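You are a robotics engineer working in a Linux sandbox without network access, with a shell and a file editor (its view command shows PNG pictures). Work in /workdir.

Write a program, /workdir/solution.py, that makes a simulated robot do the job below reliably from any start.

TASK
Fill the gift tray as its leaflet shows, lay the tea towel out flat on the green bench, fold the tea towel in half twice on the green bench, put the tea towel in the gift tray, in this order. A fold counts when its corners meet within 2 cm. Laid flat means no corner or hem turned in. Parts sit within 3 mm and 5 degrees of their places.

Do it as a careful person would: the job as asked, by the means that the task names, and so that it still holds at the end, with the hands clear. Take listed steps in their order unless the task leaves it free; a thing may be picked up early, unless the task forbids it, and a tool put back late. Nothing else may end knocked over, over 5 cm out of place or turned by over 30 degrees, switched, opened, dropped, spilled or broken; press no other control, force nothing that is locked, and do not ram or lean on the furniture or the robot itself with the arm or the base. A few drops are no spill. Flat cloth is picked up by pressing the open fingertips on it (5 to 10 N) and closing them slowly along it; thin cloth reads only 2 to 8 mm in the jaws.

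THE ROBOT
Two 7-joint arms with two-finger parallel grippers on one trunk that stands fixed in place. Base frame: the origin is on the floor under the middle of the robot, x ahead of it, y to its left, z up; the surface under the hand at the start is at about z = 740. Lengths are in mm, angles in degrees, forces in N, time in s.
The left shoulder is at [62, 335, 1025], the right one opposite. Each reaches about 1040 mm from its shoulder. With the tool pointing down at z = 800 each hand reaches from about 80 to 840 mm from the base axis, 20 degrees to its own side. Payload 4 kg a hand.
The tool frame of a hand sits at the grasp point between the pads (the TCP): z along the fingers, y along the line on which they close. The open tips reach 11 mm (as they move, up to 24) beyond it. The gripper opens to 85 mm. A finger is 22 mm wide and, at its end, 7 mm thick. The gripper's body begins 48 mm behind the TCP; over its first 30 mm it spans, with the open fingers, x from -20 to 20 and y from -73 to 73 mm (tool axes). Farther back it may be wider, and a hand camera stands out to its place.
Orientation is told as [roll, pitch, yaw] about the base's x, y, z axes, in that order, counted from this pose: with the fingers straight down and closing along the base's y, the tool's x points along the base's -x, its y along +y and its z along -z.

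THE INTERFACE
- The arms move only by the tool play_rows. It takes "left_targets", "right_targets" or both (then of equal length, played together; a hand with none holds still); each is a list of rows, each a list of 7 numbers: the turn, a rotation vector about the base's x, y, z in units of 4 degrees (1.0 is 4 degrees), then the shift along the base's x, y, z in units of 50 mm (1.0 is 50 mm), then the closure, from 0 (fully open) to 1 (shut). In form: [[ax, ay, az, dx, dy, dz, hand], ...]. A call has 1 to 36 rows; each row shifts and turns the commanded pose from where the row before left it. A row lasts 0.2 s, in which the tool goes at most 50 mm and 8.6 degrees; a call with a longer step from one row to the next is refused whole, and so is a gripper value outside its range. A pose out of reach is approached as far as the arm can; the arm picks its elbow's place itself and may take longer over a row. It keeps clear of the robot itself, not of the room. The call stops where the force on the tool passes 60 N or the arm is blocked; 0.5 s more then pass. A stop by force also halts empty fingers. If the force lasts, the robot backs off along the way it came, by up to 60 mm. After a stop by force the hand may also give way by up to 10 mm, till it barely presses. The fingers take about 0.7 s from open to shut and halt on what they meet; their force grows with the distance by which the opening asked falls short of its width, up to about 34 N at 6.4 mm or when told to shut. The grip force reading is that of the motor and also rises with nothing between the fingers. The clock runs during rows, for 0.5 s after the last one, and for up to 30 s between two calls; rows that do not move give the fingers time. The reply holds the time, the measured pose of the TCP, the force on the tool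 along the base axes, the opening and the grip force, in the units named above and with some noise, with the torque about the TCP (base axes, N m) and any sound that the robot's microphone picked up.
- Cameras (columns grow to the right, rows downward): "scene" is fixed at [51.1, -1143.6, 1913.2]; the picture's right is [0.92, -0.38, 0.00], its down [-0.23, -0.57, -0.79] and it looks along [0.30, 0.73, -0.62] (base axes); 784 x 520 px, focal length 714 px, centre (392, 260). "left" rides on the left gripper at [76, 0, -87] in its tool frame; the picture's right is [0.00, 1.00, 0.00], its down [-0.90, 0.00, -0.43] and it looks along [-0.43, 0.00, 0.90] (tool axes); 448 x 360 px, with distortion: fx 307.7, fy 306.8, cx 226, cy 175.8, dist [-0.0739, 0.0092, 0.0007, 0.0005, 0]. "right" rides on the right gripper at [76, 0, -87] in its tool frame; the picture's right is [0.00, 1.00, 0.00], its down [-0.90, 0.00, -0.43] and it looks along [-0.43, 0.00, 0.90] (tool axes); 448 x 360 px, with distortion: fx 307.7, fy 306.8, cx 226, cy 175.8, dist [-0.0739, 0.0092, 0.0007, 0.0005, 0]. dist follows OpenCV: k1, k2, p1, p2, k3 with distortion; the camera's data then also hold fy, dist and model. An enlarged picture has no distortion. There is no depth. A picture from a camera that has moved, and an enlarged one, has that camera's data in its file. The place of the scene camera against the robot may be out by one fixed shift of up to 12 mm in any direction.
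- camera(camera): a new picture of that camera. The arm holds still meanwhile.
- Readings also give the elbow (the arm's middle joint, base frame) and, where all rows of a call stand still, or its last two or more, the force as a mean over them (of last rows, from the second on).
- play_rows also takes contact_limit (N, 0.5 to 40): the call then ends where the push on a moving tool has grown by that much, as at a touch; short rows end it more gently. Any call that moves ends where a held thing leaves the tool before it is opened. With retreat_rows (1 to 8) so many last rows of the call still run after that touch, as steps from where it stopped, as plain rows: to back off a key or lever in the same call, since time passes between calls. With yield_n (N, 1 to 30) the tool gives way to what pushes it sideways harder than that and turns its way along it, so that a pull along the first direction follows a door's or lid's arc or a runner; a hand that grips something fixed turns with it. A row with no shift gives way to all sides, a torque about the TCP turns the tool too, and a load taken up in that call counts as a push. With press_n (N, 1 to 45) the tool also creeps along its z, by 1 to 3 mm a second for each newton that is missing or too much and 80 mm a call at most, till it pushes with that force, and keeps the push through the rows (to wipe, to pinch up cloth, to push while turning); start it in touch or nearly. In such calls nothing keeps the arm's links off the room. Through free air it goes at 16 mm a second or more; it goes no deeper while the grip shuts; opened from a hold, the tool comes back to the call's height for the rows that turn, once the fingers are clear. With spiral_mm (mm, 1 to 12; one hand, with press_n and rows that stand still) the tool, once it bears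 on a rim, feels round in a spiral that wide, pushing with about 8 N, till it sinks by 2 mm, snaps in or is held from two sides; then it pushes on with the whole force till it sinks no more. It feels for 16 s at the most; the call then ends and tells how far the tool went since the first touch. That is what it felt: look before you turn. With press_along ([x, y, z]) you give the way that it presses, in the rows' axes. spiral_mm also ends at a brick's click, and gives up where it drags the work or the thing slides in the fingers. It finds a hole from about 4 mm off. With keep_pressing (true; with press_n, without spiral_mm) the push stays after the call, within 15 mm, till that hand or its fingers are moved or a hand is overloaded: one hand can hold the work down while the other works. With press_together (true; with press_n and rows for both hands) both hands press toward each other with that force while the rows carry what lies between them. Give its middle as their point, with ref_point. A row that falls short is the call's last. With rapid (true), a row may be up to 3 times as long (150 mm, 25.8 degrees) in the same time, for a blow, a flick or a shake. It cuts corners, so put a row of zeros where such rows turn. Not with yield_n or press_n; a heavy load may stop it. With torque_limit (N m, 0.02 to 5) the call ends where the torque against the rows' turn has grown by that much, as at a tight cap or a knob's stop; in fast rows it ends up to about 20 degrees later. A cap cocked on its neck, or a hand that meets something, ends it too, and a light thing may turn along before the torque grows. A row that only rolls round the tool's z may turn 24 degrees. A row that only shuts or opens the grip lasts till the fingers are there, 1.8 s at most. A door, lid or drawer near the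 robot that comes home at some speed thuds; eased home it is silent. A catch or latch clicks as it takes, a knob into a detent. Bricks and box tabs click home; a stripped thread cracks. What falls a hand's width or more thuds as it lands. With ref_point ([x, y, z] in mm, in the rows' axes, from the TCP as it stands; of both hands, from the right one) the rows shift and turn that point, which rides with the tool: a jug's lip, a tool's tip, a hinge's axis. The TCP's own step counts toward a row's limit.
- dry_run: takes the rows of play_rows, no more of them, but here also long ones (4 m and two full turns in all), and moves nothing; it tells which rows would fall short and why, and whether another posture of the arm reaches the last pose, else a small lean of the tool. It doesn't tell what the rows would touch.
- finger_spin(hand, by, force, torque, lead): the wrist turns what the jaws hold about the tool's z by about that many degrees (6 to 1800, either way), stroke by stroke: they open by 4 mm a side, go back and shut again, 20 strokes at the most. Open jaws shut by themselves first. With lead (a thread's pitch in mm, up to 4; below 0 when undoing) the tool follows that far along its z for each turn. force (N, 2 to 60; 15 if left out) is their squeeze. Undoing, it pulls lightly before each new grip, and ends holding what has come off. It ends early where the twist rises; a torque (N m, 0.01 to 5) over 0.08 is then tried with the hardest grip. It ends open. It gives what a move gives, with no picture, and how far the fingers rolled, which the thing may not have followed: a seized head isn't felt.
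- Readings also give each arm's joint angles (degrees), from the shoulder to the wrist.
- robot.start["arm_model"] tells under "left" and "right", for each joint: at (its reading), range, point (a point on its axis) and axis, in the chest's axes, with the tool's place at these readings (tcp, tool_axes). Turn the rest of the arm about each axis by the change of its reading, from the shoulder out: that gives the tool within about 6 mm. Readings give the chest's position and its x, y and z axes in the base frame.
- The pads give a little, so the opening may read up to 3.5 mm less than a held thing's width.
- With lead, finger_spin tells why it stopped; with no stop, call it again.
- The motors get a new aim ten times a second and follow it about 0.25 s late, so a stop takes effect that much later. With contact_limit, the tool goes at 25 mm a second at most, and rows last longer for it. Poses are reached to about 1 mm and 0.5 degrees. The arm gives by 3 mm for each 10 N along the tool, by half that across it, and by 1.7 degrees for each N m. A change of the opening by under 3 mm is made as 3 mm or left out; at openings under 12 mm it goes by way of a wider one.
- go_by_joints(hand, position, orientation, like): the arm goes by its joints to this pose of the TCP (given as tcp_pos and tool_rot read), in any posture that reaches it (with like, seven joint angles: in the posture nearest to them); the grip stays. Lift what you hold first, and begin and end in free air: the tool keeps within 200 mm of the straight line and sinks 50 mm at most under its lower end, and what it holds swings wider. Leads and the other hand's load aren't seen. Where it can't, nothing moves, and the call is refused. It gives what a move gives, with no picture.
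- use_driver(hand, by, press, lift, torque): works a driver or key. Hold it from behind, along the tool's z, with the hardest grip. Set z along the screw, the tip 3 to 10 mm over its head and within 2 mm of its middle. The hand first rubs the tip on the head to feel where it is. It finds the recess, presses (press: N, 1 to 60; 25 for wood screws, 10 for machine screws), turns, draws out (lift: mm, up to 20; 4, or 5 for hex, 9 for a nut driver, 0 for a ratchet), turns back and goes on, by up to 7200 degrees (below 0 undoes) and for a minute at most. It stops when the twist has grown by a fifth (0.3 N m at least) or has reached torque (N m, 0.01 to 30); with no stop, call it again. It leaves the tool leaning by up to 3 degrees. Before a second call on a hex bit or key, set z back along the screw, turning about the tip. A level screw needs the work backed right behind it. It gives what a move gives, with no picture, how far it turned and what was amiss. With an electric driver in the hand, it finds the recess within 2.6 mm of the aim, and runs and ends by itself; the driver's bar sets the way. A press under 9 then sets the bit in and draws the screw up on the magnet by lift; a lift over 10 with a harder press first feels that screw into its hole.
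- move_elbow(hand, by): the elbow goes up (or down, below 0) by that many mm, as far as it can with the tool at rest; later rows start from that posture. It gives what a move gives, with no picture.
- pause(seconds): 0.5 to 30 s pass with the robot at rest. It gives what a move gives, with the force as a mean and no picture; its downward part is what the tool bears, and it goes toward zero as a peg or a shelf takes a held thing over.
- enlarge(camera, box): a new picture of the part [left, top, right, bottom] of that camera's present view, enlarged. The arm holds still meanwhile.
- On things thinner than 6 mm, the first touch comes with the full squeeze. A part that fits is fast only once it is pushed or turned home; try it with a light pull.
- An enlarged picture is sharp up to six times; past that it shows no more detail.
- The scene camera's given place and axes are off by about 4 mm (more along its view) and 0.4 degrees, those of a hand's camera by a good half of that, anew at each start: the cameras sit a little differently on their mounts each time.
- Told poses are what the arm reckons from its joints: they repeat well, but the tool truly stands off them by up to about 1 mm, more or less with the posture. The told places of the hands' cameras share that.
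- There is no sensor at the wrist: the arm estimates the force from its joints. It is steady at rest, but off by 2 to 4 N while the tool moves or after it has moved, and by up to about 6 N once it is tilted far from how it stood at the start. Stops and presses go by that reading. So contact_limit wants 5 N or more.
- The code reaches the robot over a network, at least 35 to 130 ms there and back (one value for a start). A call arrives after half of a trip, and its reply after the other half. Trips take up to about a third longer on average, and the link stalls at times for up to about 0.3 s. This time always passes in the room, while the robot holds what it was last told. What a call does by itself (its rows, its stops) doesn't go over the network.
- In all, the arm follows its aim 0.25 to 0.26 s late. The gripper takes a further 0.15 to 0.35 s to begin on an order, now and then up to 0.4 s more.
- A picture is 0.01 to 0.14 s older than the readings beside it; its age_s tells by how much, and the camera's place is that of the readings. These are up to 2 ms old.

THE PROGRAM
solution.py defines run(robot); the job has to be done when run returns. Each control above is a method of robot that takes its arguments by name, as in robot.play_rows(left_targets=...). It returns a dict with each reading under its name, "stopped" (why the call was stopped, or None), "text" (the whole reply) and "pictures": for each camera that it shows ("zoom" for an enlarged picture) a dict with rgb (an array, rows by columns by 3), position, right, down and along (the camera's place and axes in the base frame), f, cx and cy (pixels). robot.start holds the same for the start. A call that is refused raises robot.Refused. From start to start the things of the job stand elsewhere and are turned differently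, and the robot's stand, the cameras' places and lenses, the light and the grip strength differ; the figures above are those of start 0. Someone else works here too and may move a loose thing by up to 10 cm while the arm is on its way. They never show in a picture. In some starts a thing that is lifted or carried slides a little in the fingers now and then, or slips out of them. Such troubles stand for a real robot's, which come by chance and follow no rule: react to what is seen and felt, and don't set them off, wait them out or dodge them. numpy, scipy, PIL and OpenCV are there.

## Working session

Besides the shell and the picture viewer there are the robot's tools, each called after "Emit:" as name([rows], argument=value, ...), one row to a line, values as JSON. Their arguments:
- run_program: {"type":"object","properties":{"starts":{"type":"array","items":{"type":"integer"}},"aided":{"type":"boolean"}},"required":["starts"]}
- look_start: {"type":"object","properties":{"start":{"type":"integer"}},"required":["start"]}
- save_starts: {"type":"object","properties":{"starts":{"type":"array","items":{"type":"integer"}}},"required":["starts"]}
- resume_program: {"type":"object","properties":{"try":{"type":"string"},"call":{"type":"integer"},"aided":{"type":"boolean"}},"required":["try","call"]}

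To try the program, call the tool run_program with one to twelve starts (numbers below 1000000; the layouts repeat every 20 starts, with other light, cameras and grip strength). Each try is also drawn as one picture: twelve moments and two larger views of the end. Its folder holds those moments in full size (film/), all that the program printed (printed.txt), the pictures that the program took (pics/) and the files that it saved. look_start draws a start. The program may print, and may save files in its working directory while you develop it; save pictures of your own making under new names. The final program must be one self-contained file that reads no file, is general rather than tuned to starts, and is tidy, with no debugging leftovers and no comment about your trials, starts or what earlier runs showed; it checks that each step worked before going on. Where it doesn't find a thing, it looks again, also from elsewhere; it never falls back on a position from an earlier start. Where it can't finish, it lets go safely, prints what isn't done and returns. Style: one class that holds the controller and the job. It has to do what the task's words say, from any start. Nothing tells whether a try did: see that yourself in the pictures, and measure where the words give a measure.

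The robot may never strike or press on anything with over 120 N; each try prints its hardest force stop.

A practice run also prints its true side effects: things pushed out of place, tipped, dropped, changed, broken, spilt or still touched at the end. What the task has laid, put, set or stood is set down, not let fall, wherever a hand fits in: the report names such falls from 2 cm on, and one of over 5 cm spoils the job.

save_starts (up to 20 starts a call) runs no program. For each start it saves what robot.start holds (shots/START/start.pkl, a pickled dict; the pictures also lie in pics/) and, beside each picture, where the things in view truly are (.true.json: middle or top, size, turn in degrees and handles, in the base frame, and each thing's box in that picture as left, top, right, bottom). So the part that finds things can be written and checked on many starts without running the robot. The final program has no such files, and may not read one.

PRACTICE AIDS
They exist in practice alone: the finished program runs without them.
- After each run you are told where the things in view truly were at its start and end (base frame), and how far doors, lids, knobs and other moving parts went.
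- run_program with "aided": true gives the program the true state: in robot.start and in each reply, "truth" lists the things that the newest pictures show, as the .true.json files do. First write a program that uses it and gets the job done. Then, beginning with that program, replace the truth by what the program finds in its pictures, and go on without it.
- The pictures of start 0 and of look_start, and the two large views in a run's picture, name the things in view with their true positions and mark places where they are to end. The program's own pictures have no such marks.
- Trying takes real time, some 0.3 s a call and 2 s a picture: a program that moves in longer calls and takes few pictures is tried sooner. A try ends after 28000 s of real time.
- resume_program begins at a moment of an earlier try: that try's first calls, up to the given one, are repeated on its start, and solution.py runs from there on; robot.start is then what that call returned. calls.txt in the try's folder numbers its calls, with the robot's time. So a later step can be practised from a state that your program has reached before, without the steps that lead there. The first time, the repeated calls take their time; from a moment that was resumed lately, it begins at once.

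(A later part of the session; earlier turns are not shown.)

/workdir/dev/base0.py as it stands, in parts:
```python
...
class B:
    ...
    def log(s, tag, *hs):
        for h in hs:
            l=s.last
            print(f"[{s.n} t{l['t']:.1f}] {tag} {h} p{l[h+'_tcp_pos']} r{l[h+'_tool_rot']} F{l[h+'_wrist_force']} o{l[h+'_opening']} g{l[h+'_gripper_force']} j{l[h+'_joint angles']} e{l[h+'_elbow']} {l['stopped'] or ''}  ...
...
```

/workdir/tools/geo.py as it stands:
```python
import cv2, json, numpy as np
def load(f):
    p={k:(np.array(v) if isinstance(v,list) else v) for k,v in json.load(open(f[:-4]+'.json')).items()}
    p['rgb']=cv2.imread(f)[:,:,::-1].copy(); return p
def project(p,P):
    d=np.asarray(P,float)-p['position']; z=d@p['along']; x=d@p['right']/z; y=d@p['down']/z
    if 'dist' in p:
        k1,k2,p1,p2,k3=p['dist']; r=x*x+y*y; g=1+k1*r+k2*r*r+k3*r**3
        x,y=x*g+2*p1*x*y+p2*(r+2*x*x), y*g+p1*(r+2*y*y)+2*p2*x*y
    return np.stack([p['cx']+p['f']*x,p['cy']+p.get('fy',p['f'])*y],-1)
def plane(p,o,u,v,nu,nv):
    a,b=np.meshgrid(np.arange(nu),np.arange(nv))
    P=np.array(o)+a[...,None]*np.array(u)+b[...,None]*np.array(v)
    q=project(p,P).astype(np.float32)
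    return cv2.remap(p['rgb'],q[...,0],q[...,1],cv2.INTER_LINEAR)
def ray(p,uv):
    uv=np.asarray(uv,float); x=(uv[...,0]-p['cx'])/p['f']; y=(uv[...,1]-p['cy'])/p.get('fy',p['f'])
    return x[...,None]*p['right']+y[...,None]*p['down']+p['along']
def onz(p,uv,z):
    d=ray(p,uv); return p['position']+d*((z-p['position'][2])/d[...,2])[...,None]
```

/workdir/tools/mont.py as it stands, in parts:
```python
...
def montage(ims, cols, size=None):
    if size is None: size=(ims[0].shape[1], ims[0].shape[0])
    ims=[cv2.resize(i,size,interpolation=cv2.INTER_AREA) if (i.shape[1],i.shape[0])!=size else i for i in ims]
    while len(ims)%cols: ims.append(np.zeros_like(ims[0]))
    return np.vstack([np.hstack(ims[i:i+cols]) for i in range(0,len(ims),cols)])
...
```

```bash
cd /workdir; cat > dev/10_head.py <<'E'
"""Fill the gift tray, then spread the tea towel, fold it twice and lay it in the tray.

Lengths are in mm and angles in degrees, in the robot's base frame. A hand's attitude is
(yaw, tilt, lean): a turn about the vertical, about the line on which the fingers close and
across that line. All seeing is done with the cameras on the hands.
"""
from collections import namedtuple

import cv2
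import numpy as np
from scipy import ndimage
from scipy.spatial.transform import Rotation

BENCH = 740.0
HANDS = ("left", "right")
SHOULDER = {"left": np.array([62.0, 335.0, 1025.0]), "right": np.array([62.0, -335.0, 1025.0])}
CAMERA = np.array([76.0, 0.0, -87.0])  # in the tool frame
CAMERA_PITCH = 25.5
WRIST = 309.0  # from the TCP back to the wrist's bend
FULL_OPENING = 85.0
DOWN = np.diag([-1.0, 1.0, -1.0])
UP = np.array([0.0, 0.0, 1.0])
BENCH_GREEN = np.array([105.0, 150.0, 115.0])  # pictures are balanced to this
E
cat > dev/20_arms.py <<'E'


class Failed(Exception):
    """A step that could not be done."""


class GiftTrayJob:
    def __init__(self, robot):
        self.robot = robot
        self.state = robot.start
        self.closure = {hand: 0.0 for hand in HANDS}
        self.mount_error = {hand: np.zeros(3) for hand in HANDS}
        self.gain = {hand: np.ones(3) for hand in HANDS}
        self.places = {}
        self.placed = []
        self.tray = None
        self.heights = None

    # ------------------------------------------------------------------ moving

    def call(self, control, **arguments):
        reply = getattr(self.robot, control)(**arguments)
        if "left_tcp_pos" in reply:
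            self.state = reply
        return reply

    def position(self, hand):
        return np.array(self.state[hand + "_tcp_pos"], float)

    def axes(self, hand):
        return Rotation.from_euler("xyz", self.state[hand + "_tool_rot"], degrees=True).as_matrix() @ DOWN

    def attitude(self, hand):
        return np.array(self.state[hand + "_tool_rot"][::-1], float)

    def opening(self, hand):
        return self.state[hand + "_opening"]

    @staticmethod
    def axes_of(attitude):
        return Rotation.from_euler("xyz", np.asarray(attitude, float)[..., ::-1], degrees=True).as_matrix() @ DOWN

    @staticmethod
    def wrap(angle):
        return (angle + 180.0) % 360.0 - 180.0

    @staticmethod
    def heading(vector):
        return np.degrees(np.arctan2(vector[1], vector[0]))

    @staticmethod
    def direction(angle):
        return np.array([np.cos(np.radians(angle)), np.sin(np.radians(angle))])

    @staticmethod
    def unit(vector):
        return np.asarray(vector, float) / max(np.linalg.norm(vector), 1e-9)

    @staticmethod
    def at(point, height):
        return np.array([point[0], point[1], height], float)

    @staticmethod
    def other(hand):
        return "right" if hand == "left" else "left"

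    def free_yaw(self, hand, position, yaw):
        """The yaw counted from the middle of the range that the last joint has at this place."""
        middle = self.heading(position[:2] - SHOULDER[hand][:2]) + (192.0 if hand == "left" else -192.0)
        return self.wrap(yaw - middle)

    def yaw_change(self, hand, position, yaw):
        """The turn that leads to this yaw at this place and keeps the last joint in its range."""
        here, now = self.position(hand), self.attitude(hand)[0]
        swing = self.wrap(self.heading(position[:2] - SHOULDER[hand][:2]) - self.heading(here[:2] - SHOULDER[hand][:2]))
        joint = self.state[hand + "_joint angles"][6] * (-1.0 if hand == "left" else 1.0)
        turns = self.wrap(yaw - now) + np.array([0.0, -360.0, 360.0])
        return turns[np.argmin(np.maximum(np.abs(joint + turns - swing), 160.0) + 0.01 * np.abs(turns))]

    def reaches(self, hand, position, attitude):
        """Whether the arm has this pose well within its range."""
        wrist = position - WRIST * self.axes_of(attitude)[:, 2] - SHOULDER[hand]
        return 265.0 < np.linalg.norm(wrist) < 715.0 and abs(self.free_yaw(hand, position, attitude[0])) < 145.0

    def play(self, paths, still=0, **options):
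        """Takes each hand through its list of (position, attitude) poses, one pose a row."""
        rows = {}
        for hand, path in paths.items():
            position, axes, rows[hand] = self.position(hand), self.axes(hand), []
            for target, attitude in path:
                turned = self.axes_of(attitude)
                turn = np.degrees(Rotation.from_matrix(turned @ axes.T).as_rotvec())
                rows[hand].append([*(turn / 4.0), *((target - position) / 50.0), self.closure[hand]])
                position, axes = target, turned
            rows[hand] += [[0.0] * 6 + [self.closure[hand]]] * still
        return self.play_rows(rows, **options)

    def play_rows(self, rows, **options):
        count = len(next(iter(rows.values())))
        size = int(np.ceil(count / np.ceil(count / 36)))
        for first in range(0, count, size):
            targets = {hand + "_targets": np.array(part[first:first + size], float).tolist() for hand, part in rows.items()}
            reply = self.call("play_rows", **targets, **options)
            if reply["stopped"]:
                break
        return reply

    def move(self, goals, step=45.0, still=0, **options):
        """Moves the hands together on straight lines; a goal is (position, attitude), None keeps either."""
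        spans, count = {}, 1
        for hand, (position, attitude) in goals.items():
            here, now = self.position(hand), self.attitude(hand)
            position = here if position is None else np.asarray(position, float)
            turn = np.zeros(3)
            if attitude is not None:
                turn = np.array([self.yaw_change(hand, position, attitude[0]), *(np.array(attitude[1:]) - now[1:])])
            spans[hand] = here, position - here, now, turn
            sweep = np.hypot(abs(turn[0]) + 0.5 * abs(turn[2]), np.abs(turn[1:]).sum())
            count = max(count, int(np.ceil(max(np.linalg.norm(position - here) / step, sweep / 8.0))))
        parts = np.arange(1, count + 1) / count
        paths = {hand: [(here + part * shift, now + part * turn) for part in parts] for hand, (here, shift, now, turn) in spans.items()}
        return self.play(paths, still, **options)

    def go(self, hand, position=None, attitude=None, **options):
        return self.move({hand: (position, attitude)}, **options)

    def shift(self, hand, by, **options):
        return self.go(hand, self.position(hand) + by, **options)

    def settle(self, *hands):
        return self.play({hand: [] for hand in hands}, still=2)

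    def set_opening(self, hands, width, rows=1):
        """Takes the fingers to this width, in as many rows."""
        target = float(np.clip(1.0 - width / FULL_OPENING, 0.0, 1.0))
        steps = {hand: np.linspace(1.0 - min(self.opening(hand) / FULL_OPENING, 1.0), target, rows + 1)[1:] for hand in hands}
        self.closure.update({hand: target for hand in hands})
        return self.play_rows({hand: [[0.0] * 6 + [value] for value in steps[hand]] for hand in hands})
E
cat > dev/dbg.py <<'E'


import json, pickle, time, traceback
np.set_printoptions(precision=1, suppress=True, linewidth=250)
class Dev(GiftTrayJob):
    def __init__(self, robot):
        self.f = open('log.txt', 'w'); self.n = 0; self.truth = {}; self.t0 = time.time(); self.k = 0
        super().__init__(robot); self.take(robot.start)
    def take(self, r):
        for o in r.get('truth') or []:
            self.truth[o['name'] + ('_top' if 'top' in o else '')] = o
    def note(self, *a):
        print('#', *a, file=self.f, flush=True)
    def call(self, control, **k):
        self.n += 1
        try: r = super().call(control, **k)
        except Exception as e:
            self.note('REFUSED', control, e); self.n -= 1; raise
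        self.take(r)
        if 'left_tcp_pos' in r:
            hs = [h for h in HANDS if h + '_targets' in k or k.get('hand') == h] or HANDS
            o = {a: b for a, b in k.items() if 'targets' not in a}
            s = f"[{self.n} t{r['t']:.0f}] " + ('' if control == 'play_rows' else control + ' ') + (str(o) if o else '')
            for h in hs:
                s += f" {h[0].upper()} p{r[h+'_tcp_pos']} a{[round(v) for v in r[h+'_tool_rot'][::-1]]} F{r[h+'_wrist_force']} o{r[h+'_opening']} g{r[h+'_gripper_force']} j7={r[h+'_joint angles'][6]:.0f}".replace(', ', ' ')
            extra = [l for l in r['text'].split('\n') if not l.startswith(('t:', 'left_', 'right_', 'chest', 'left joints', 'right joints'))]
            print(s, ' | '.join(extra), file=self.f, flush=True)
        return r
    def dump(self, name, obj):
        self.k += 1; pickle.dump(obj, open(f'{self.k:03d}_{name}.pkl', 'wb'))
    def show(self, name, im):
        self.k += 1; cv2.imwrite(f'{self.k:03d}_{name}.jpg', np.clip(im, 0, 255).astype(np.uint8)[:, :, ::-1]); self.note('saved', f'{self.k:03d}_{name}')
    def true_towel(self):
        if not self.truth: return None
        t = self.truth.get('tea towel')
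        if t: self.note('TRUE towel', np.array(t['own_corners']).astype(int).tolist(), t['lies_open'], t['top_z']); return np.array(t['own_corners'])
def run(robot):
    j = Dev(robot)
    try: experiment(j)
    except Exception: j.note(traceback.format_exc()); print('CRASH', traceback.format_exc()[-300:])
    j.note('real time', round(time.time() - j.t0))
E
cat > tools/build.py <<'E'
import sys,glob
# build.py EXPERIMENT -> dev build ; build.py final -> clean build
src=''.join(open(f).read() for f in sorted(glob.glob('/workdir/dev/[0-9][0-9]_*.py')))
if sys.argv[1]=='final':
    src=''.join(l for l in src.splitlines(True) if '#DBG' not in l)+'\n\ndef run(robot):\n    GiftTrayJob(robot).run()\n'
else:
    src+=open('/workdir/dev/dbg.py').read()+open(f'/workdir/exp/{sys.argv[1]}.py').read()
out=sys.argv[2] if len(sys.argv)>2 else '/workdir/solution.py'
open(out,'w').write(src); compile(src,out,'exec')
E
mkdir -p exp; cat > exp/survey.py <<'E'
def experiment(j):
    def shot(h,box=None):
        r=j.call('camera',camera=h) if box is None else j.call('enlarge',camera=h,box=box)
        p=dict(r['pictures'][h if box is None else 'zoom']); p['hand']=h; p['tcp']=j.position(h); p['axes']=j.axes(h); p['opening']=j.opening(h); p['keys']=list(r)
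        return p
    out=[]
    j.move({'left':(None,(90,0,0)),'right':(None,(-90,0,0))})
    j.move({'left':([450,330,1110],(90,0,0)),'right':([480,-330,1110],(-90,0,0))},still=2)
    out+= [shot('left'),shot('right')]
    j.move({'left':([450,130,1110],(90,0,0)),'right':([480,-330,1110],(-90,0,0))},still=2)
    out+= [shot('left')]
    j.move({'left':([450,-60,1110],(90,0,0)),'right':([480,-400,1110],(-90,0,0))},still=2)
    out+= [shot('left')]
    out+= [shot('left',[70,190,160,260]),shot('left',[292,190,382,260])]
    j.move({'left':([450,250,1110],(90,0,0)),'right':([480,-50,1110],(-90,0,0))},still=2)
    out+= [shot('right')]
    out+= [shot('right',[70,190,160,260]),shot('right',[292,190,382,260])]
    j.dump('survey',(out,j.truth))
E
python3 tools/build.py survey
```

```text
(no output)
```

Emit:
run_program(starts=[21,22,23,27,29,30,32,35], aided=true)

```text
start 21: the program ran to its end; ended at 17 s after 14 calls; force stops 0; side effects: none; picture: runs/005_start21/film.png
truly, at the start (base frame, mm): gift tray middle [509.0, 356.0, 755.0], turned 93.0 degrees; candle tin middle [545.0, 151.0, 761.0], turned -72.0 degrees; match jar middle [358.0, 141.0, 769.0], turned 81.0 degrees; beeswax votive middle [314.0, 205.0, 765.0], turned 47.0 degrees; tin lid middle [436.0, 141.0, 746.0], turned 93.0 degrees; jar cork middle [321.0, 311.0, 751.0], turned -13.0 degrees; tea towel middle [457.0, -82.0, 760.0], its own corners [[534.0, 54.0, 754.0], [547.0, -41.0, 741.0], [427.0, -246.0, 743.0], [496.0, -16.0, 783.0]], 25% lying open; green bench top [638.0, -194.0, 740.0], turned -90.0 degrees; gift tray top [512.0, 318.0, 744.0], turned 93.0 degrees; gift tray leaflet middle [785.0, 253.0, 873.0], turned -91.0 degrees; yellow t-shirt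 middle [522.0, -519.0, 775.0], its own corners (two of the hem, then the upper outer ends) [[442.0, -514.0, 743.0], [518.0, -496.0, 742.0], [540.0, -617.0, 741.0], [462.0, -446.0, 743.0]], the middle of its top edge [615.0, -571.0, 742.0], 17% lying open
truly, at the end (base frame, mm): gift tray middle [509.0, 356.0, 755.0], turned 93.0 degrees; candle tin middle [545.0, 151.0, 761.0], turned -72.0 degrees; match jar middle [358.0, 141.0, 769.0], turned 81.0 degrees; beeswax votive middle [314.0, 205.0, 765.0], turned 47.0 degrees; tin lid middle [436.0, 141.0, 746.0], turned 93.0 degrees; jar cork middle [321.0, 311.0, 751.0], turned -13.0 degrees; tea towel middle [457.0, -82.0, 760.0], its own corners [[534.0, 54.0, 754.0], [547.0, -41.0, 741.0], [427.0, -246.0, 743.0], [496.0, -16.0, 783.0]], 25% lying open; green bench top [638.0, -194.0, 740.0], turned -90.0 degrees; gift tray top [512.0, 318.0, 744.0], turned 93.0 degrees; gift tray leaflet middle [785.0, 253.0, 873.0], turned -91.0 degrees

start 22: the program ran to its end; ended at 17 s after 14 calls; force stops 0; side effects: none; picture: runs/005_start22/film.png
truly, at the start (base frame, mm): gift tray middle [418.0, 330.0, 755.0], turned -91.0 degrees; candle tin middle [558.0, -13.0, 761.0], turned -100.0 degrees; match jar middle [445.0, 133.0, 769.0], turned -34.0 degrees; beeswax votive middle [265.0, 122.0, 765.0], turned 132.0 degrees; tin lid middle [430.0, 39.0, 746.0], turned -7.0 degrees; jar cork middle [348.0, 101.0, 751.0], turned -144.0 degrees; tea towel middle [378.0, -157.0, 763.0], its own corners [[499.0, -80.0, 760.0], [477.0, -181.0, 741.0], [275.0, -191.0, 741.0], [400.0, -77.0, 741.0]], 22% lying open; green bench top [538.0, -244.0, 740.0], turned -90.0 degrees;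 gift tray top [419.0, 368.0, 744.0], turned -91.0 degrees; gift tray leaflet middle [732.0, 211.0, 873.0], turned -90.0 degrees
truly, at the end (base frame, mm): gift tray middle [418.0, 330.0, 755.0], turned -91.0 degrees; candle tin middle [558.0, -13.0, 761.0], turned -100.0 degrees; match jar middle [445.0, 133.0, 769.0], turned -34.0 degrees; beeswax votive middle [265.0, 122.0, 765.0], turned 132.0 degrees; tin lid middle [430.0, 39.0, 746.0], turned -7.0 degrees; jar cork middle [348.0, 101.0, 751.0], turned -144.0 degrees; tea towel middle [378.0, -157.0, 763.0], its own corners [[499.0, -80.0, 760.0], [477.0, -181.0, 741.0], [275.0, -191.0, 741.0], [400.0, -77.0, 741.0]], 22% lying open; green bench top [538.0, -244.0, 740.0], turned -90.0 degrees; gift tray top [419.0, 368.0, 744.0], turned -91.0 degrees; gift tray leaflet middle [732.0, 211.0, 873.0], turned -90.0 degrees

start 23: the program ran to its end; ended at 17 s after 14 calls; force stops 0; side effects: none; picture: runs/005_start23/film.png
truly, at the start (base frame, mm): gift tray middle [486.0, 416.0, 755.0], turned -84.0 degrees; candle tin middle [650.0, 171.0, 761.0], turned -101.0 degrees; match jar middle [466.0, 186.0, 769.0], turned 72.0 degrees; beeswax votive middle [402.0, 202.0, 765.0], turned -80.0 degrees; tin lid middle [570.0, 169.0, 746.0], turned -107.0 degrees; jar cork middle [333.0, 101.0, 751.0], turned -178.0 degrees; tea towel middle [436.0, -28.0, 757.0], its own corners [[546.0, 92.0, 755.0], [538.0, 6.0, 751.0], [345.0, -95.0, 741.0], [296.0, 12.0, 741.0]], 29% lying open; green bench top [638.0, -144.0, 740.0], turned -90.0 degrees; gift tray top [483.0, 454.0, 744.0], turned -84.0 degrees; gift tray leaflet middle [804.0, 318.0, 873.0], turned -93.0 degrees
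truly, at the end (base frame, mm): gift tray middle [486.0, 416.0, 755.0], turned -84.0 degrees; candle tin middle [650.0, 171.0, 761.0], turned -101.0 degrees; match jar middle [466.0, 186.0, 769.0], turned 72.0 degrees; beeswax votive middle [402.0, 202.0, 765.0], turned -80.0 degrees; tin lid middle [570.0, 169.0, 746.0], turned -107.0 degrees; jar cork middle [333.0, 101.0, 751.0], turned -178.0 degrees; tea towel middle [436.0, -28.0, 757.0], its own corners [[546.0, 92.0, 755.0], [538.0, 6.0, 751.0], [345.0, -95.0, 741.0], [296.0, 12.0, 741.0]], 29% lying open; green bench top [638.0, -144.0, 740.0], turned -90.0 degrees; gift tray top [483.0, 454.0, 744.0], turned -84.0 degrees

start 27: the program ran to its end; ended at 12 s after 14 calls; force stops 0; side effects: none; picture: runs/005_start27/film.png
truly, at the start (base frame, mm): gift tray middle [419.0, 304.0, 755.0], turned -96.0 degrees; candle tin middle [538.0, 96.0, 761.0], turned -69.0 degrees; match jar middle [608.0, 135.0, 769.0], turned -74.0 degrees; beeswax votive middle [452.0, 69.0, 765.0], turned 117.0 degrees; tin lid middle [286.0, 15.0, 746.0], turned -87.0 degrees; jar cork middle [370.0, 39.0, 751.0], turned 32.0 degrees; tea towel middle [380.0, -123.0, 761.0], its own corners [[476.0, -21.0, 751.0], [485.0, -75.0, 746.0], [312.0, -248.0, 741.0], [408.0, -42.0, 762.0]], 21% lying open; green bench top [588.0, -244.0, 740.0], turned -90.0 degrees; gift tray top [422.0, 342.0, 744.0], turned -96.0 degrees; gift tray leaflet middle [761.0, 136.0, 873.0], turned -94.0 degrees; yellow t-shirt middle [472.0, -568.0, 775.0], its own corners (two of the hem, then the upper outer ends) [[392.0, -564.0, 743.0], [468.0, -546.0, 742.0], [491.0, -667.0, 741.0], [413.0, -496.0, 743.0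]], the middle of its top edge [566.0, -621.0, 742.0], 17% lying open
truly, at the end (base frame, mm): gift tray middle [419.0, 304.0, 755.0], turned -96.0 degrees; candle tin middle [538.0, 96.0, 761.0], turned -69.0 degrees; match jar middle [608.0, 135.0, 769.0], turned -74.0 degrees; beeswax votive middle [452.0, 69.0, 765.0], turned 117.0 degrees; tin lid middle [286.0, 15.0, 746.0], turned -87.0 degrees; jar cork middle [370.0, 39.0, 751.0], turned 32.0 degrees; tea towel middle [380.0, -123.0, 761.0], its own corners [[476.0, -21.0, 751.0], [485.0, -75.0, 746.0], [312.0, -248.0, 741.0], [408.0, -42.0, 762.0]], 21% lying open; green bench top [588.0, -244.0, 740.0], turned -90.0 degrees; gift tray top [422.0, 342.0, 744.0], turned -96.0 degrees; gift tray leaflet middle [761.0, 136.0, 873.0], turned -94.0 degrees

start 29: the program ran to its end; ended at 13 s after 14 calls; force stops 0; side effects: none; picture: runs/005_start29/film.png
truly, at the start (base frame, mm): gift tray middle [412.0, 346.0, 755.0], turned -94.0 degrees; candle tin middle [548.0, 129.0, 761.0], turned -102.0 degrees; match jar middle [315.0, 144.0, 769.0], turned 78.0 degrees; beeswax votive middle [243.0, 85.0, 765.0], turned 124.0 degrees; tin lid middle [444.0, 99.0, 746.0], turned -137.0 degrees; jar cork middle [224.0, 189.0, 751.0], turned -23.0 degrees; tea towel middle [336.0, -98.0, 759.0], its own corners [[468.0, -8.0, 750.0], [442.0, -95.0, 741.0], [256.0, -148.0, 741.0], [294.0, -19.0, 762.0]], 25% lying open; green bench top [538.0, -194.0, 740.0], turned -90.0 degrees; gift tray top [414.0, 384.0, 744.0], turned -94.0 degrees; gift tray leaflet middle [701.0, 295.0, 873.0], turned -91.0 degrees
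truly, at the end (base frame, mm): gift tray middle [412.0, 346.0, 755.0], turned -94.0 degrees; candle tin middle [548.0, 129.0, 761.0], turned -102.0 degrees; match jar middle [315.0, 144.0, 769.0], turned 78.0 degrees; beeswax votive middle [243.0, 85.0, 765.0], turned 124.0 degrees; tin lid middle [444.0, 99.0, 746.0], turned -137.0 degrees; jar cork middle [224.0, 189.0, 751.0], turned -23.0 degrees; tea towel middle [336.0, -98.0, 759.0], its own corners [[468.0, -8.0, 750.0], [442.0, -95.0, 741.0], [256.0, -148.0, 741.0], [294.0, -19.0, 762.0]], 25% lying open; green bench top [538.0, -194.0, 740.0], turned -90.0 degrees; gift tray top [414.0, 384.0, 744.0], turned -94.0 degrees; gift tray leaflet middle [701.0, 295.0, 873.0], turned -91.0 degrees

start 30: the program ran to its end; ended at 17 s after 14 calls; force stops 0; side effects: none; picture: runs/005_start30/film.png
truly, at the start (base frame, mm): gift tray middle [440.0, 377.0, 755.0], turned -84.0 degrees; candle tin middle [565.0, 161.0, 761.0], turned -110.0 degrees; match jar middle [378.0, 136.0, 769.0], turned -160.0 degrees; beeswax votive middle [278.0, 87.0, 765.0], turned -14.0 degrees; tin lid middle [458.0, 104.0, 746.0], turned 39.0 degrees; jar cork middle [653.0, -22.0, 751.0], turned 147.0 degrees; tea towel middle [394.0, -97.0, 761.0], its own corners [[474.0, 30.0, 754.0], [484.0, -66.0, 748.0], [305.0, -224.0, 741.0], [430.0, -50.0, 785.0]], 23% lying open; green bench top [588.0, -194.0, 740.0], turned -90.0 degrees; gift tray top [436.0, 415.0, 744.0], turned -84.0 degrees; gift tray leaflet middle [777.0, 240.0, 873.0], turned -86.0 degrees
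truly, at the end (base frame, mm): gift tray middle [440.0, 377.0, 755.0], turned -84.0 degrees; candle tin middle [565.0, 161.0, 761.0], turned -110.0 degrees; match jar middle [378.0, 136.0, 769.0], turned -160.0 degrees; beeswax votive middle [278.0, 87.0, 765.0], turned -14.0 degrees; tin lid middle [458.0, 104.0, 746.0], turned 39.0 degrees; jar cork middle [653.0, -22.0, 751.0], turned 147.0 degrees; tea towel middle [394.0, -97.0, 761.0], its own corners [[474.0, 30.0, 754.0], [484.0, -66.0, 748.0], [305.0, -224.0, 741.0], [430.0, -50.0, 785.0]], 23% lying open; green bench top [588.0, -194.0, 740.0], turned -90.0 degrees; gift tray top [436.0, 415.0, 744.0], turned -84.0 degrees; gift tray leaflet middle [777.0, 240.0, 873.0], turned -86.0 degrees

start 32: the program ran to its end; ended at 17 s after 14 calls; force stops 0; side effects: none; picture: runs/005_start32/film.png
truly, at the start (base frame, mm): gift tray middle [364.0, 383.0, 755.0], turned -92.0 degrees; candle tin middle [512.0, 107.0, 761.0], turned -126.0 degrees; match jar middle [602.0, 252.0, 769.0], turned 137.0 degrees; beeswax votive middle [301.0, 95.0, 765.0], turned -114.0 degrees; tin lid middle [422.0, 170.0, 746.0], turned -173.0 degrees; jar cork middle [346.0, 194.0, 751.0], turned -130.0 degrees; tea towel middle [342.0, -106.0, 762.0], its own corners [[491.0, -60.0, 756.0], [449.0, -136.0, 743.0], [226.0, -151.0, 741.0], [354.0, -105.0, 822.0]], 23% lying open; green bench top [538.0, -194.0, 740.0], turned -90.0 degrees; gift tray leaflet middle [759.0, 214.0, 873.0], turned -85.0 degrees
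truly, at the end (base frame, mm): gift tray middle [364.0, 383.0, 755.0], turned -92.0 degrees; candle tin middle [512.0, 107.0, 761.0], turned -126.0 degrees; match jar middle [602.0, 252.0, 769.0], turned 137.0 degrees; beeswax votive middle [301.0, 95.0, 765.0], turned -114.0 degrees; tin lid middle [422.0, 170.0, 746.0], turned -173.0 degrees; jar cork middle [346.0, 194.0, 751.0], turned -130.0 degrees; tea towel middle [342.0, -106.0, 762.0], its own corners [[491.0, -60.0, 756.0], [449.0, -136.0, 743.0], [226.0, -151.0, 741.0], [354.0, -105.0, 822.0]], 23% lying open; green bench top [538.0, -194.0, 740.0], turned -90.0 degrees; gift tray top [366.0, 421.0, 744.0], turned -92.0 degrees; gift tray leaflet middle [759.0, 214.0, 873.0], turned -85.0 degrees

start 35: the program ran to its end; ended at 12 s after 14 calls; force stops 0; side effects: none; picture: runs/005_start35/film.png
truly, at the start (base frame, mm): gift tray middle [434.0, 314.0, 755.0], turned 101.0 degrees; candle tin middle [572.0, 100.0, 761.0], turned -81.0 degrees; match jar middle [446.0, 41.0, 769.0], turned -162.0 degrees; beeswax votive middle [301.0, 22.0, 765.0], turned 96.0 degrees; tin lid middle [499.0, 106.0, 746.0], turned -90.0 degrees; jar cork middle [580.0, 13.0, 751.0], turned -104.0 degrees; tea towel middle [395.0, -114.0, 760.0], its own corners [[536.0, -52.0, 747.0], [487.0, -127.0, 741.0], [266.0, -145.0, 741.0], [388.0, -48.0, 749.0]], 26% lying open; green bench top [588.0, -244.0, 740.0], turned -90.0 degrees; gift tray top [441.0, 277.0, 744.0], turned 101.0 degrees; gift tray leaflet middle [777.0, 210.0, 873.0], turned -76.0 degrees
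truly, at the end (base frame, mm): gift tray middle [434.0, 314.0, 755.0], turned 101.0 degrees; candle tin middle [572.0, 100.0, 761.0], turned -81.0 degrees; match jar middle [446.0, 41.0, 769.0], turned -162.0 degrees; beeswax votive middle [301.0, 22.0, 765.0], turned 96.0 degrees; tin lid middle [499.0, 106.0, 746.0], turned -90.0 degrees; jar cork middle [580.0, 13.0, 751.0], turned -104.0 degrees; tea towel middle [395.0, -114.0, 760.0], its own corners [[536.0, -52.0, 747.0], [487.0, -127.0, 741.0], [266.0, -145.0, 741.0], [388.0, -48.0, 749.0]], 26% lying open; green bench top [588.0, -244.0, 740.0], turned -90.0 degrees; gift tray top [441.0, 277.0, 744.0], turned 101.0 degrees; gift tray leaflet middle [777.0, 210.0, 873.0], turned -76.0 degrees
```

```bash
cd /workdir; ls runs/005_start21; cat runs/005_start2[19]/log.txt | cut -c1-250
```

```text
001_survey.pkl
calls.txt
film
film.png
log.txt
pics
printed.txt
solution.py
[1 t7]  L p[508.2 368.3 1082.9] a[90 0 0] F[-1.6 1.1 0.7] o85.3 g0.1 j7=97 R p[528.0 -126.7 984.1] a[-90 0 0] F[2.2 0.2 2.1] o85.3 g0.0 j7=60 
[2 t10]  L p[449.9 330.0 1110.1] a[90 0 0] F[0.9 1.3 1.9] o85.3 g0.1 j7=92 R p[479.7 -330.5 1110.5] a[-90 0 0] F[2.8 0.7 1.3] o85.3 g0.2 j7=87 
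[5 t12]  L p[449.4 128.9 1109.8] a[90 0 0] F[1.1 1.6 1.4] o85.3 g0.0 j7=62 R p[481.0 -330.1 1109.3] a[-90 0 0] F[2.8 0.7 0.3] o85.3 g0.0 j7=87 
[7 t14]  L p[450.2 -60.2 1109.6] a[90 0 0] F[0.9 1.9 -0.1] o85.3 g0.0 j7=44 R p[480.1 -400.1 1110.2] a[-90 0 0] F[1.0 0.4 -1.9] o85.3 g0.0 j7=97 
[11 t17]  L p[449.9 250.8 1110.1] a[90 0 0] F[0.4 2.2 -1.2] o85.3 g0.1 j7=79 R p[479.4 -49.4 1110.0] a[-90 0 0] F[3.0 0.4 0.6] o85.3 g0.1 j7=50 
# real time 28
[1 t3]  L p[470.7 270.7 1008.2] a[90 0 0] F[-1.8 0.1 2.2] o85.2 g0.1 j7=66 R p[533.4 -108.1 999.5] a[-90 0 0] F[0.5 0.6 -0.8] o85.2 g0.0 j7=62 
[2 t5]  L p[449.9 330.8 1110.7] a[90 0 0] F[-0.2 0.0 1.6] o85.2 g0.0 j7=80 R p[479.6 -330.3 1110.2] a[-90 0 0] F[1.0 0.8 -0.2] o85.2 g0.1 j7=89 
[5 t8]  L p[450.4 129.5 1109.7] a[90 0 0] F[-1.6 1.2 2.3] o85.2 g0.1 j7=48 R p[479.9 -329.6 1110.0] a[-90 0 0] F[0.4 0.3 0.4] o85.2 g0.0 j7=89 
[7 t10]  L p[449.6 -59.5 1110.0] a[90 0 0] F[-2.6 -0.2 2.8] o85.2 g0.0 j7=32 R p[480.2 -399.6 1109.4] a[-90 0 0] F[-0.1 1.0 -1.0] o85.2 g0.1 j7=99 
[11 t12]  L p[450.3 249.9 1110.2] a[90 0 0] F[-0.6 -0.5 1.5] o85.2 g0.0 j7=66 R p[479.8 -50.6 1110.2] a[-90 0 0] F[0.0 0.4 -0.1] o85.2 g0.2 j7=53 
# real time 18
```

```bash
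cd /workdir; cat > /tmp/m.py <<'E'
import sys,pickle,re,glob; sys.path.insert(0,'tools')
from geo import *; import mont
ims=[]
for r in [21,27,29,35]:
    out,t=pickle.load(open(f'runs/005_start{r}/001_survey.pkl','rb'))
    ims+=[out[i]['rgb'][:,:,::-1] for i in (0,2,3,1,4)]
print(out[0]['keys'])
cv2.imwrite('view/a.png',mont.montage(ims,5,(372,299)))
E
python3 /tmp/m.py
```

```text
['stopped', 'text', 'taken', 'truth', 'pictures']
```

View /workdir/view/a.png

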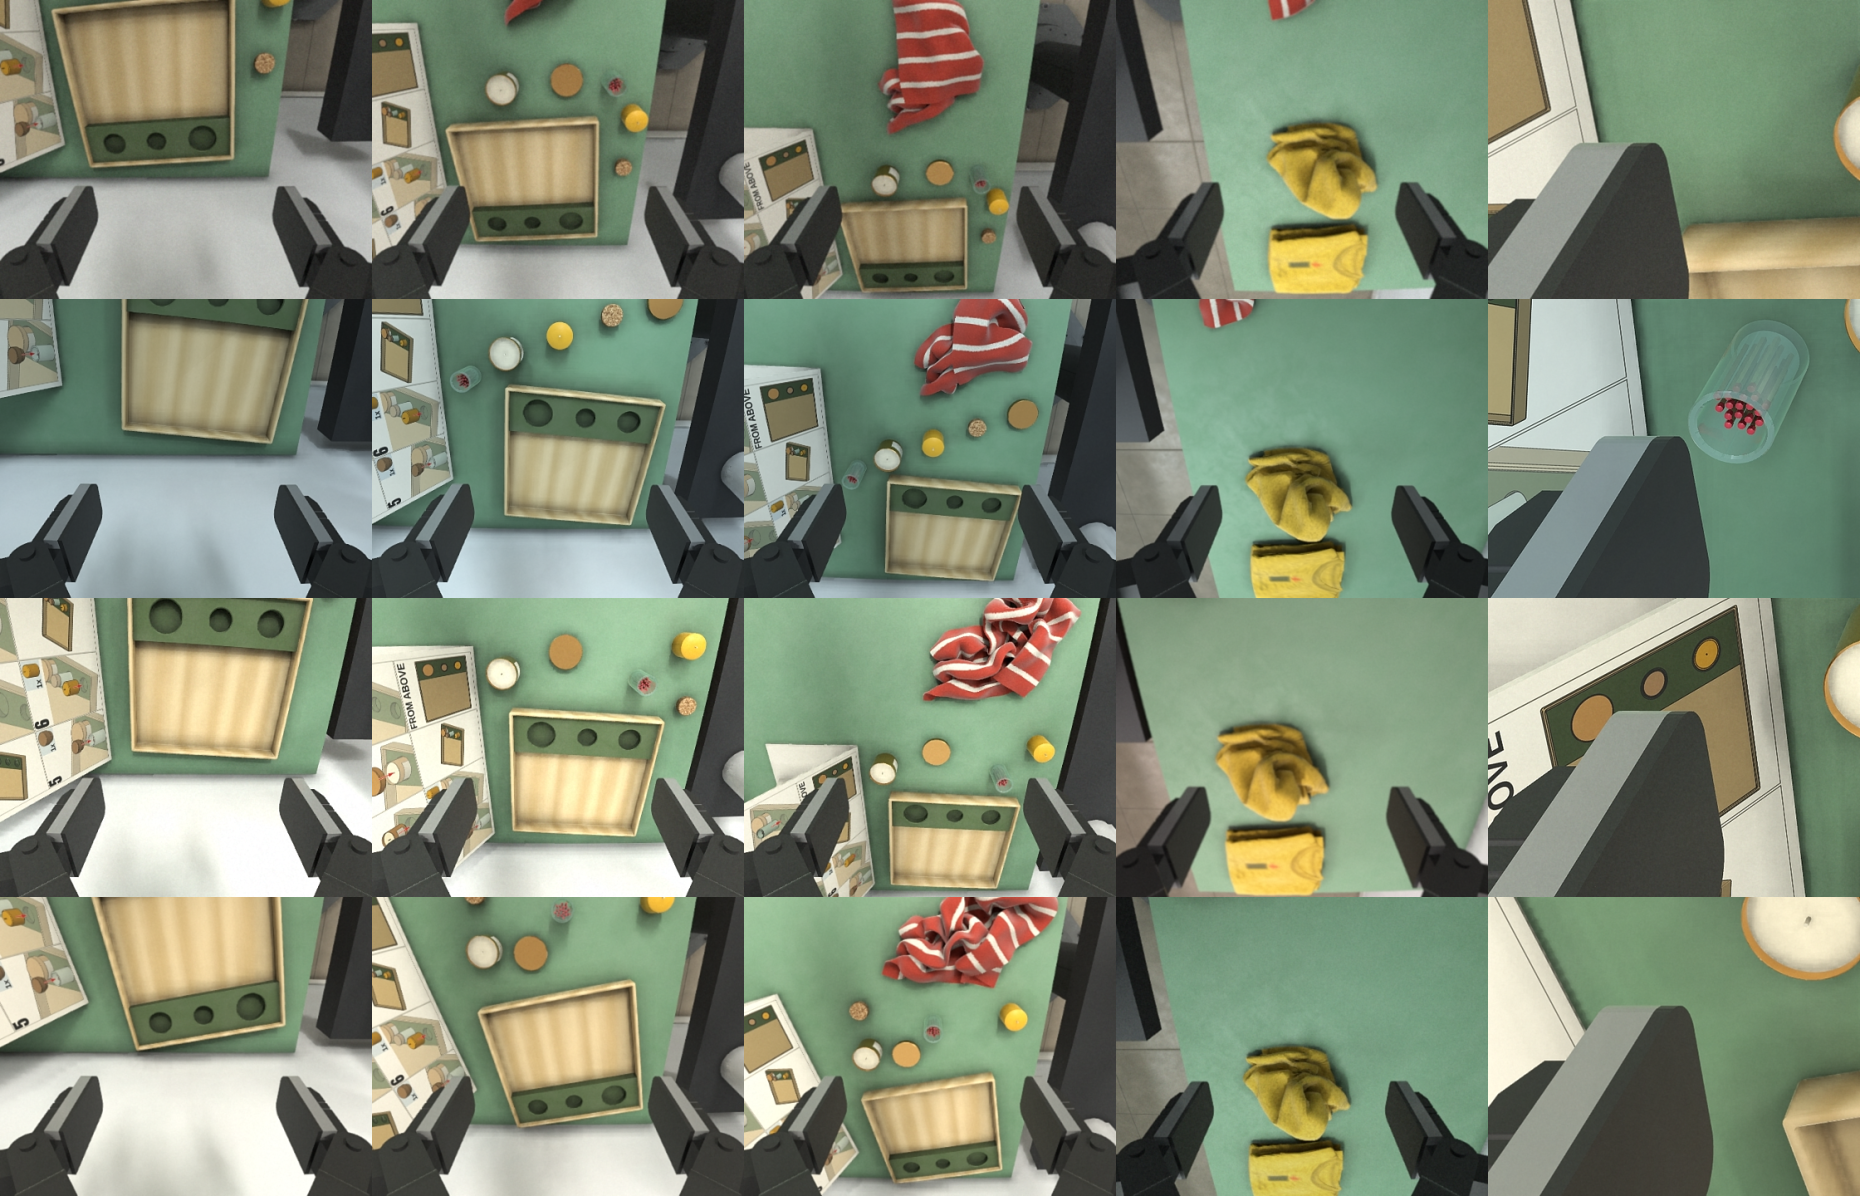

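```bash
cd /workdir; cat > /tmp/m.py <<'E'
import sys,pickle,re,glob; sys.path.insert(0,'tools')
from geo import *; import mont
np.set_printoptions(precision=2,suppress=True,linewidth=200)
from collections import defaultdict
S=defaultdict(list)
for r in [21,22,23,27,29,30,32,35]:
    out,t=pickle.load(open(f'runs/005_start{r}/001_survey.pkl','rb'))
    for k in (2,3,4+2):
        p=out[k]; im=p['rgb'].astype(np.float32)+4
        c=np.stack([np.log(im[...,0]/im[...,1]),np.log(im[...,2]/im[...,1]),np.log(im[...,1])],-1)
        m=(c[...,0]<-0.12)&(c[...,1]<-0.03)&(im[...,1]>60); ref=np.median(c[m],0); S['ref'].append(ref)
        c-=ref
        S['bench lo'].append(np.percentile(c[m],3,axis=0)); S['bench hi'].append(np.percentile(c[m],97,axis=0))
        def samp(n,P,rad):
            g=np.stack(np.meshgrid(np.linspace(-rad,rad,7),np.linspace(-rad,rad,7),[0]),-1).reshape(-1,3)
            uv=project(p,g+P).round().astype(int)
            if uv.min()<0 or uv[:,0].max()>447 or uv[:,1].max()>200: return
            v=c[uv[:,1],uv[:,0]]
            if n=='match jar': v=v[np.argsort(-v[:,0])[:12]]
            S[n].append(np.median(v,0))
        for n,rad in [('candle tin',12),('tin lid',15),('jar cork',9),('beeswax votive',11),('match jar',6)]:
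            samp(n,[*t[n]['centre'][:2],t[n]['foot_top_z'][1]-(8 if n=='match jar' else 0)],rad)
        samp('wood',t['gift tray_top']['top'],50)
        cc=np.array(t['gift tray']['centre']); a=np.radians(t['gift tray']['yaw']); u=np.array([np.cos(a),np.sin(a),0]); v=np.array([-u[1],u[0],0])
        samp('insert',cc+98*u-45*v,10)
        red=c[...,0]>0.9; 
        if red.sum()>2000: S['red'].append(np.median(c[red],0))
for n,v in S.items():
    v=np.array(v); print(f'{n:16}',len(v),'min',v.min(0),'med',np.median(v,0),'max',v.max(0))
E
python3 /tmp/m.py
```

```text
ref              24 min [-0.32 -0.26  4.82] med [-0.23 -0.21  5.  ] max [-0.17 -0.17  5.2 ]
bench lo         24 min [-0.04 -0.12 -0.6 ] med [-0.03 -0.09 -0.46] max [-0.02 -0.03 -0.2 ]
bench hi         24 min [0.03 0.02 0.13] med [0.08 0.03 0.18] max [0.16 0.06 0.29]
candle tin       9 min [0.22 0.09 0.33] med [0.26 0.1  0.4 ] max [0.27 0.12 0.51]
tin lid          14 min [ 0.47 -0.33 -0.32] med [ 0.5  -0.3  -0.06] max [ 0.51 -0.29  0.02]
beeswax votive   12 min [ 0.36 -0.85 -0.01] med [ 0.46 -0.83  0.21] max [ 0.49 -0.7   0.36]
match jar        10 min [ 0.71  0.08 -1.5 ] med [ 0.94  0.17 -0.86] max [ 1.19  0.21 -0.42]
red              17 min [ 1.07  0.02 -1.11] med [ 1.09  0.04 -0.82] max [ 1.14  0.06 -0.69]
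jar cork         13 min [ 0.42 -0.14 -0.2 ] med [ 0.45 -0.12  0.  ] max [ 0.47 -0.1   0.2 ]
insert           5 min [ 0.06 -0.11 -0.27] med [ 0.07 -0.1  -0.23] max [ 0.08 -0.09 -0.11]
```

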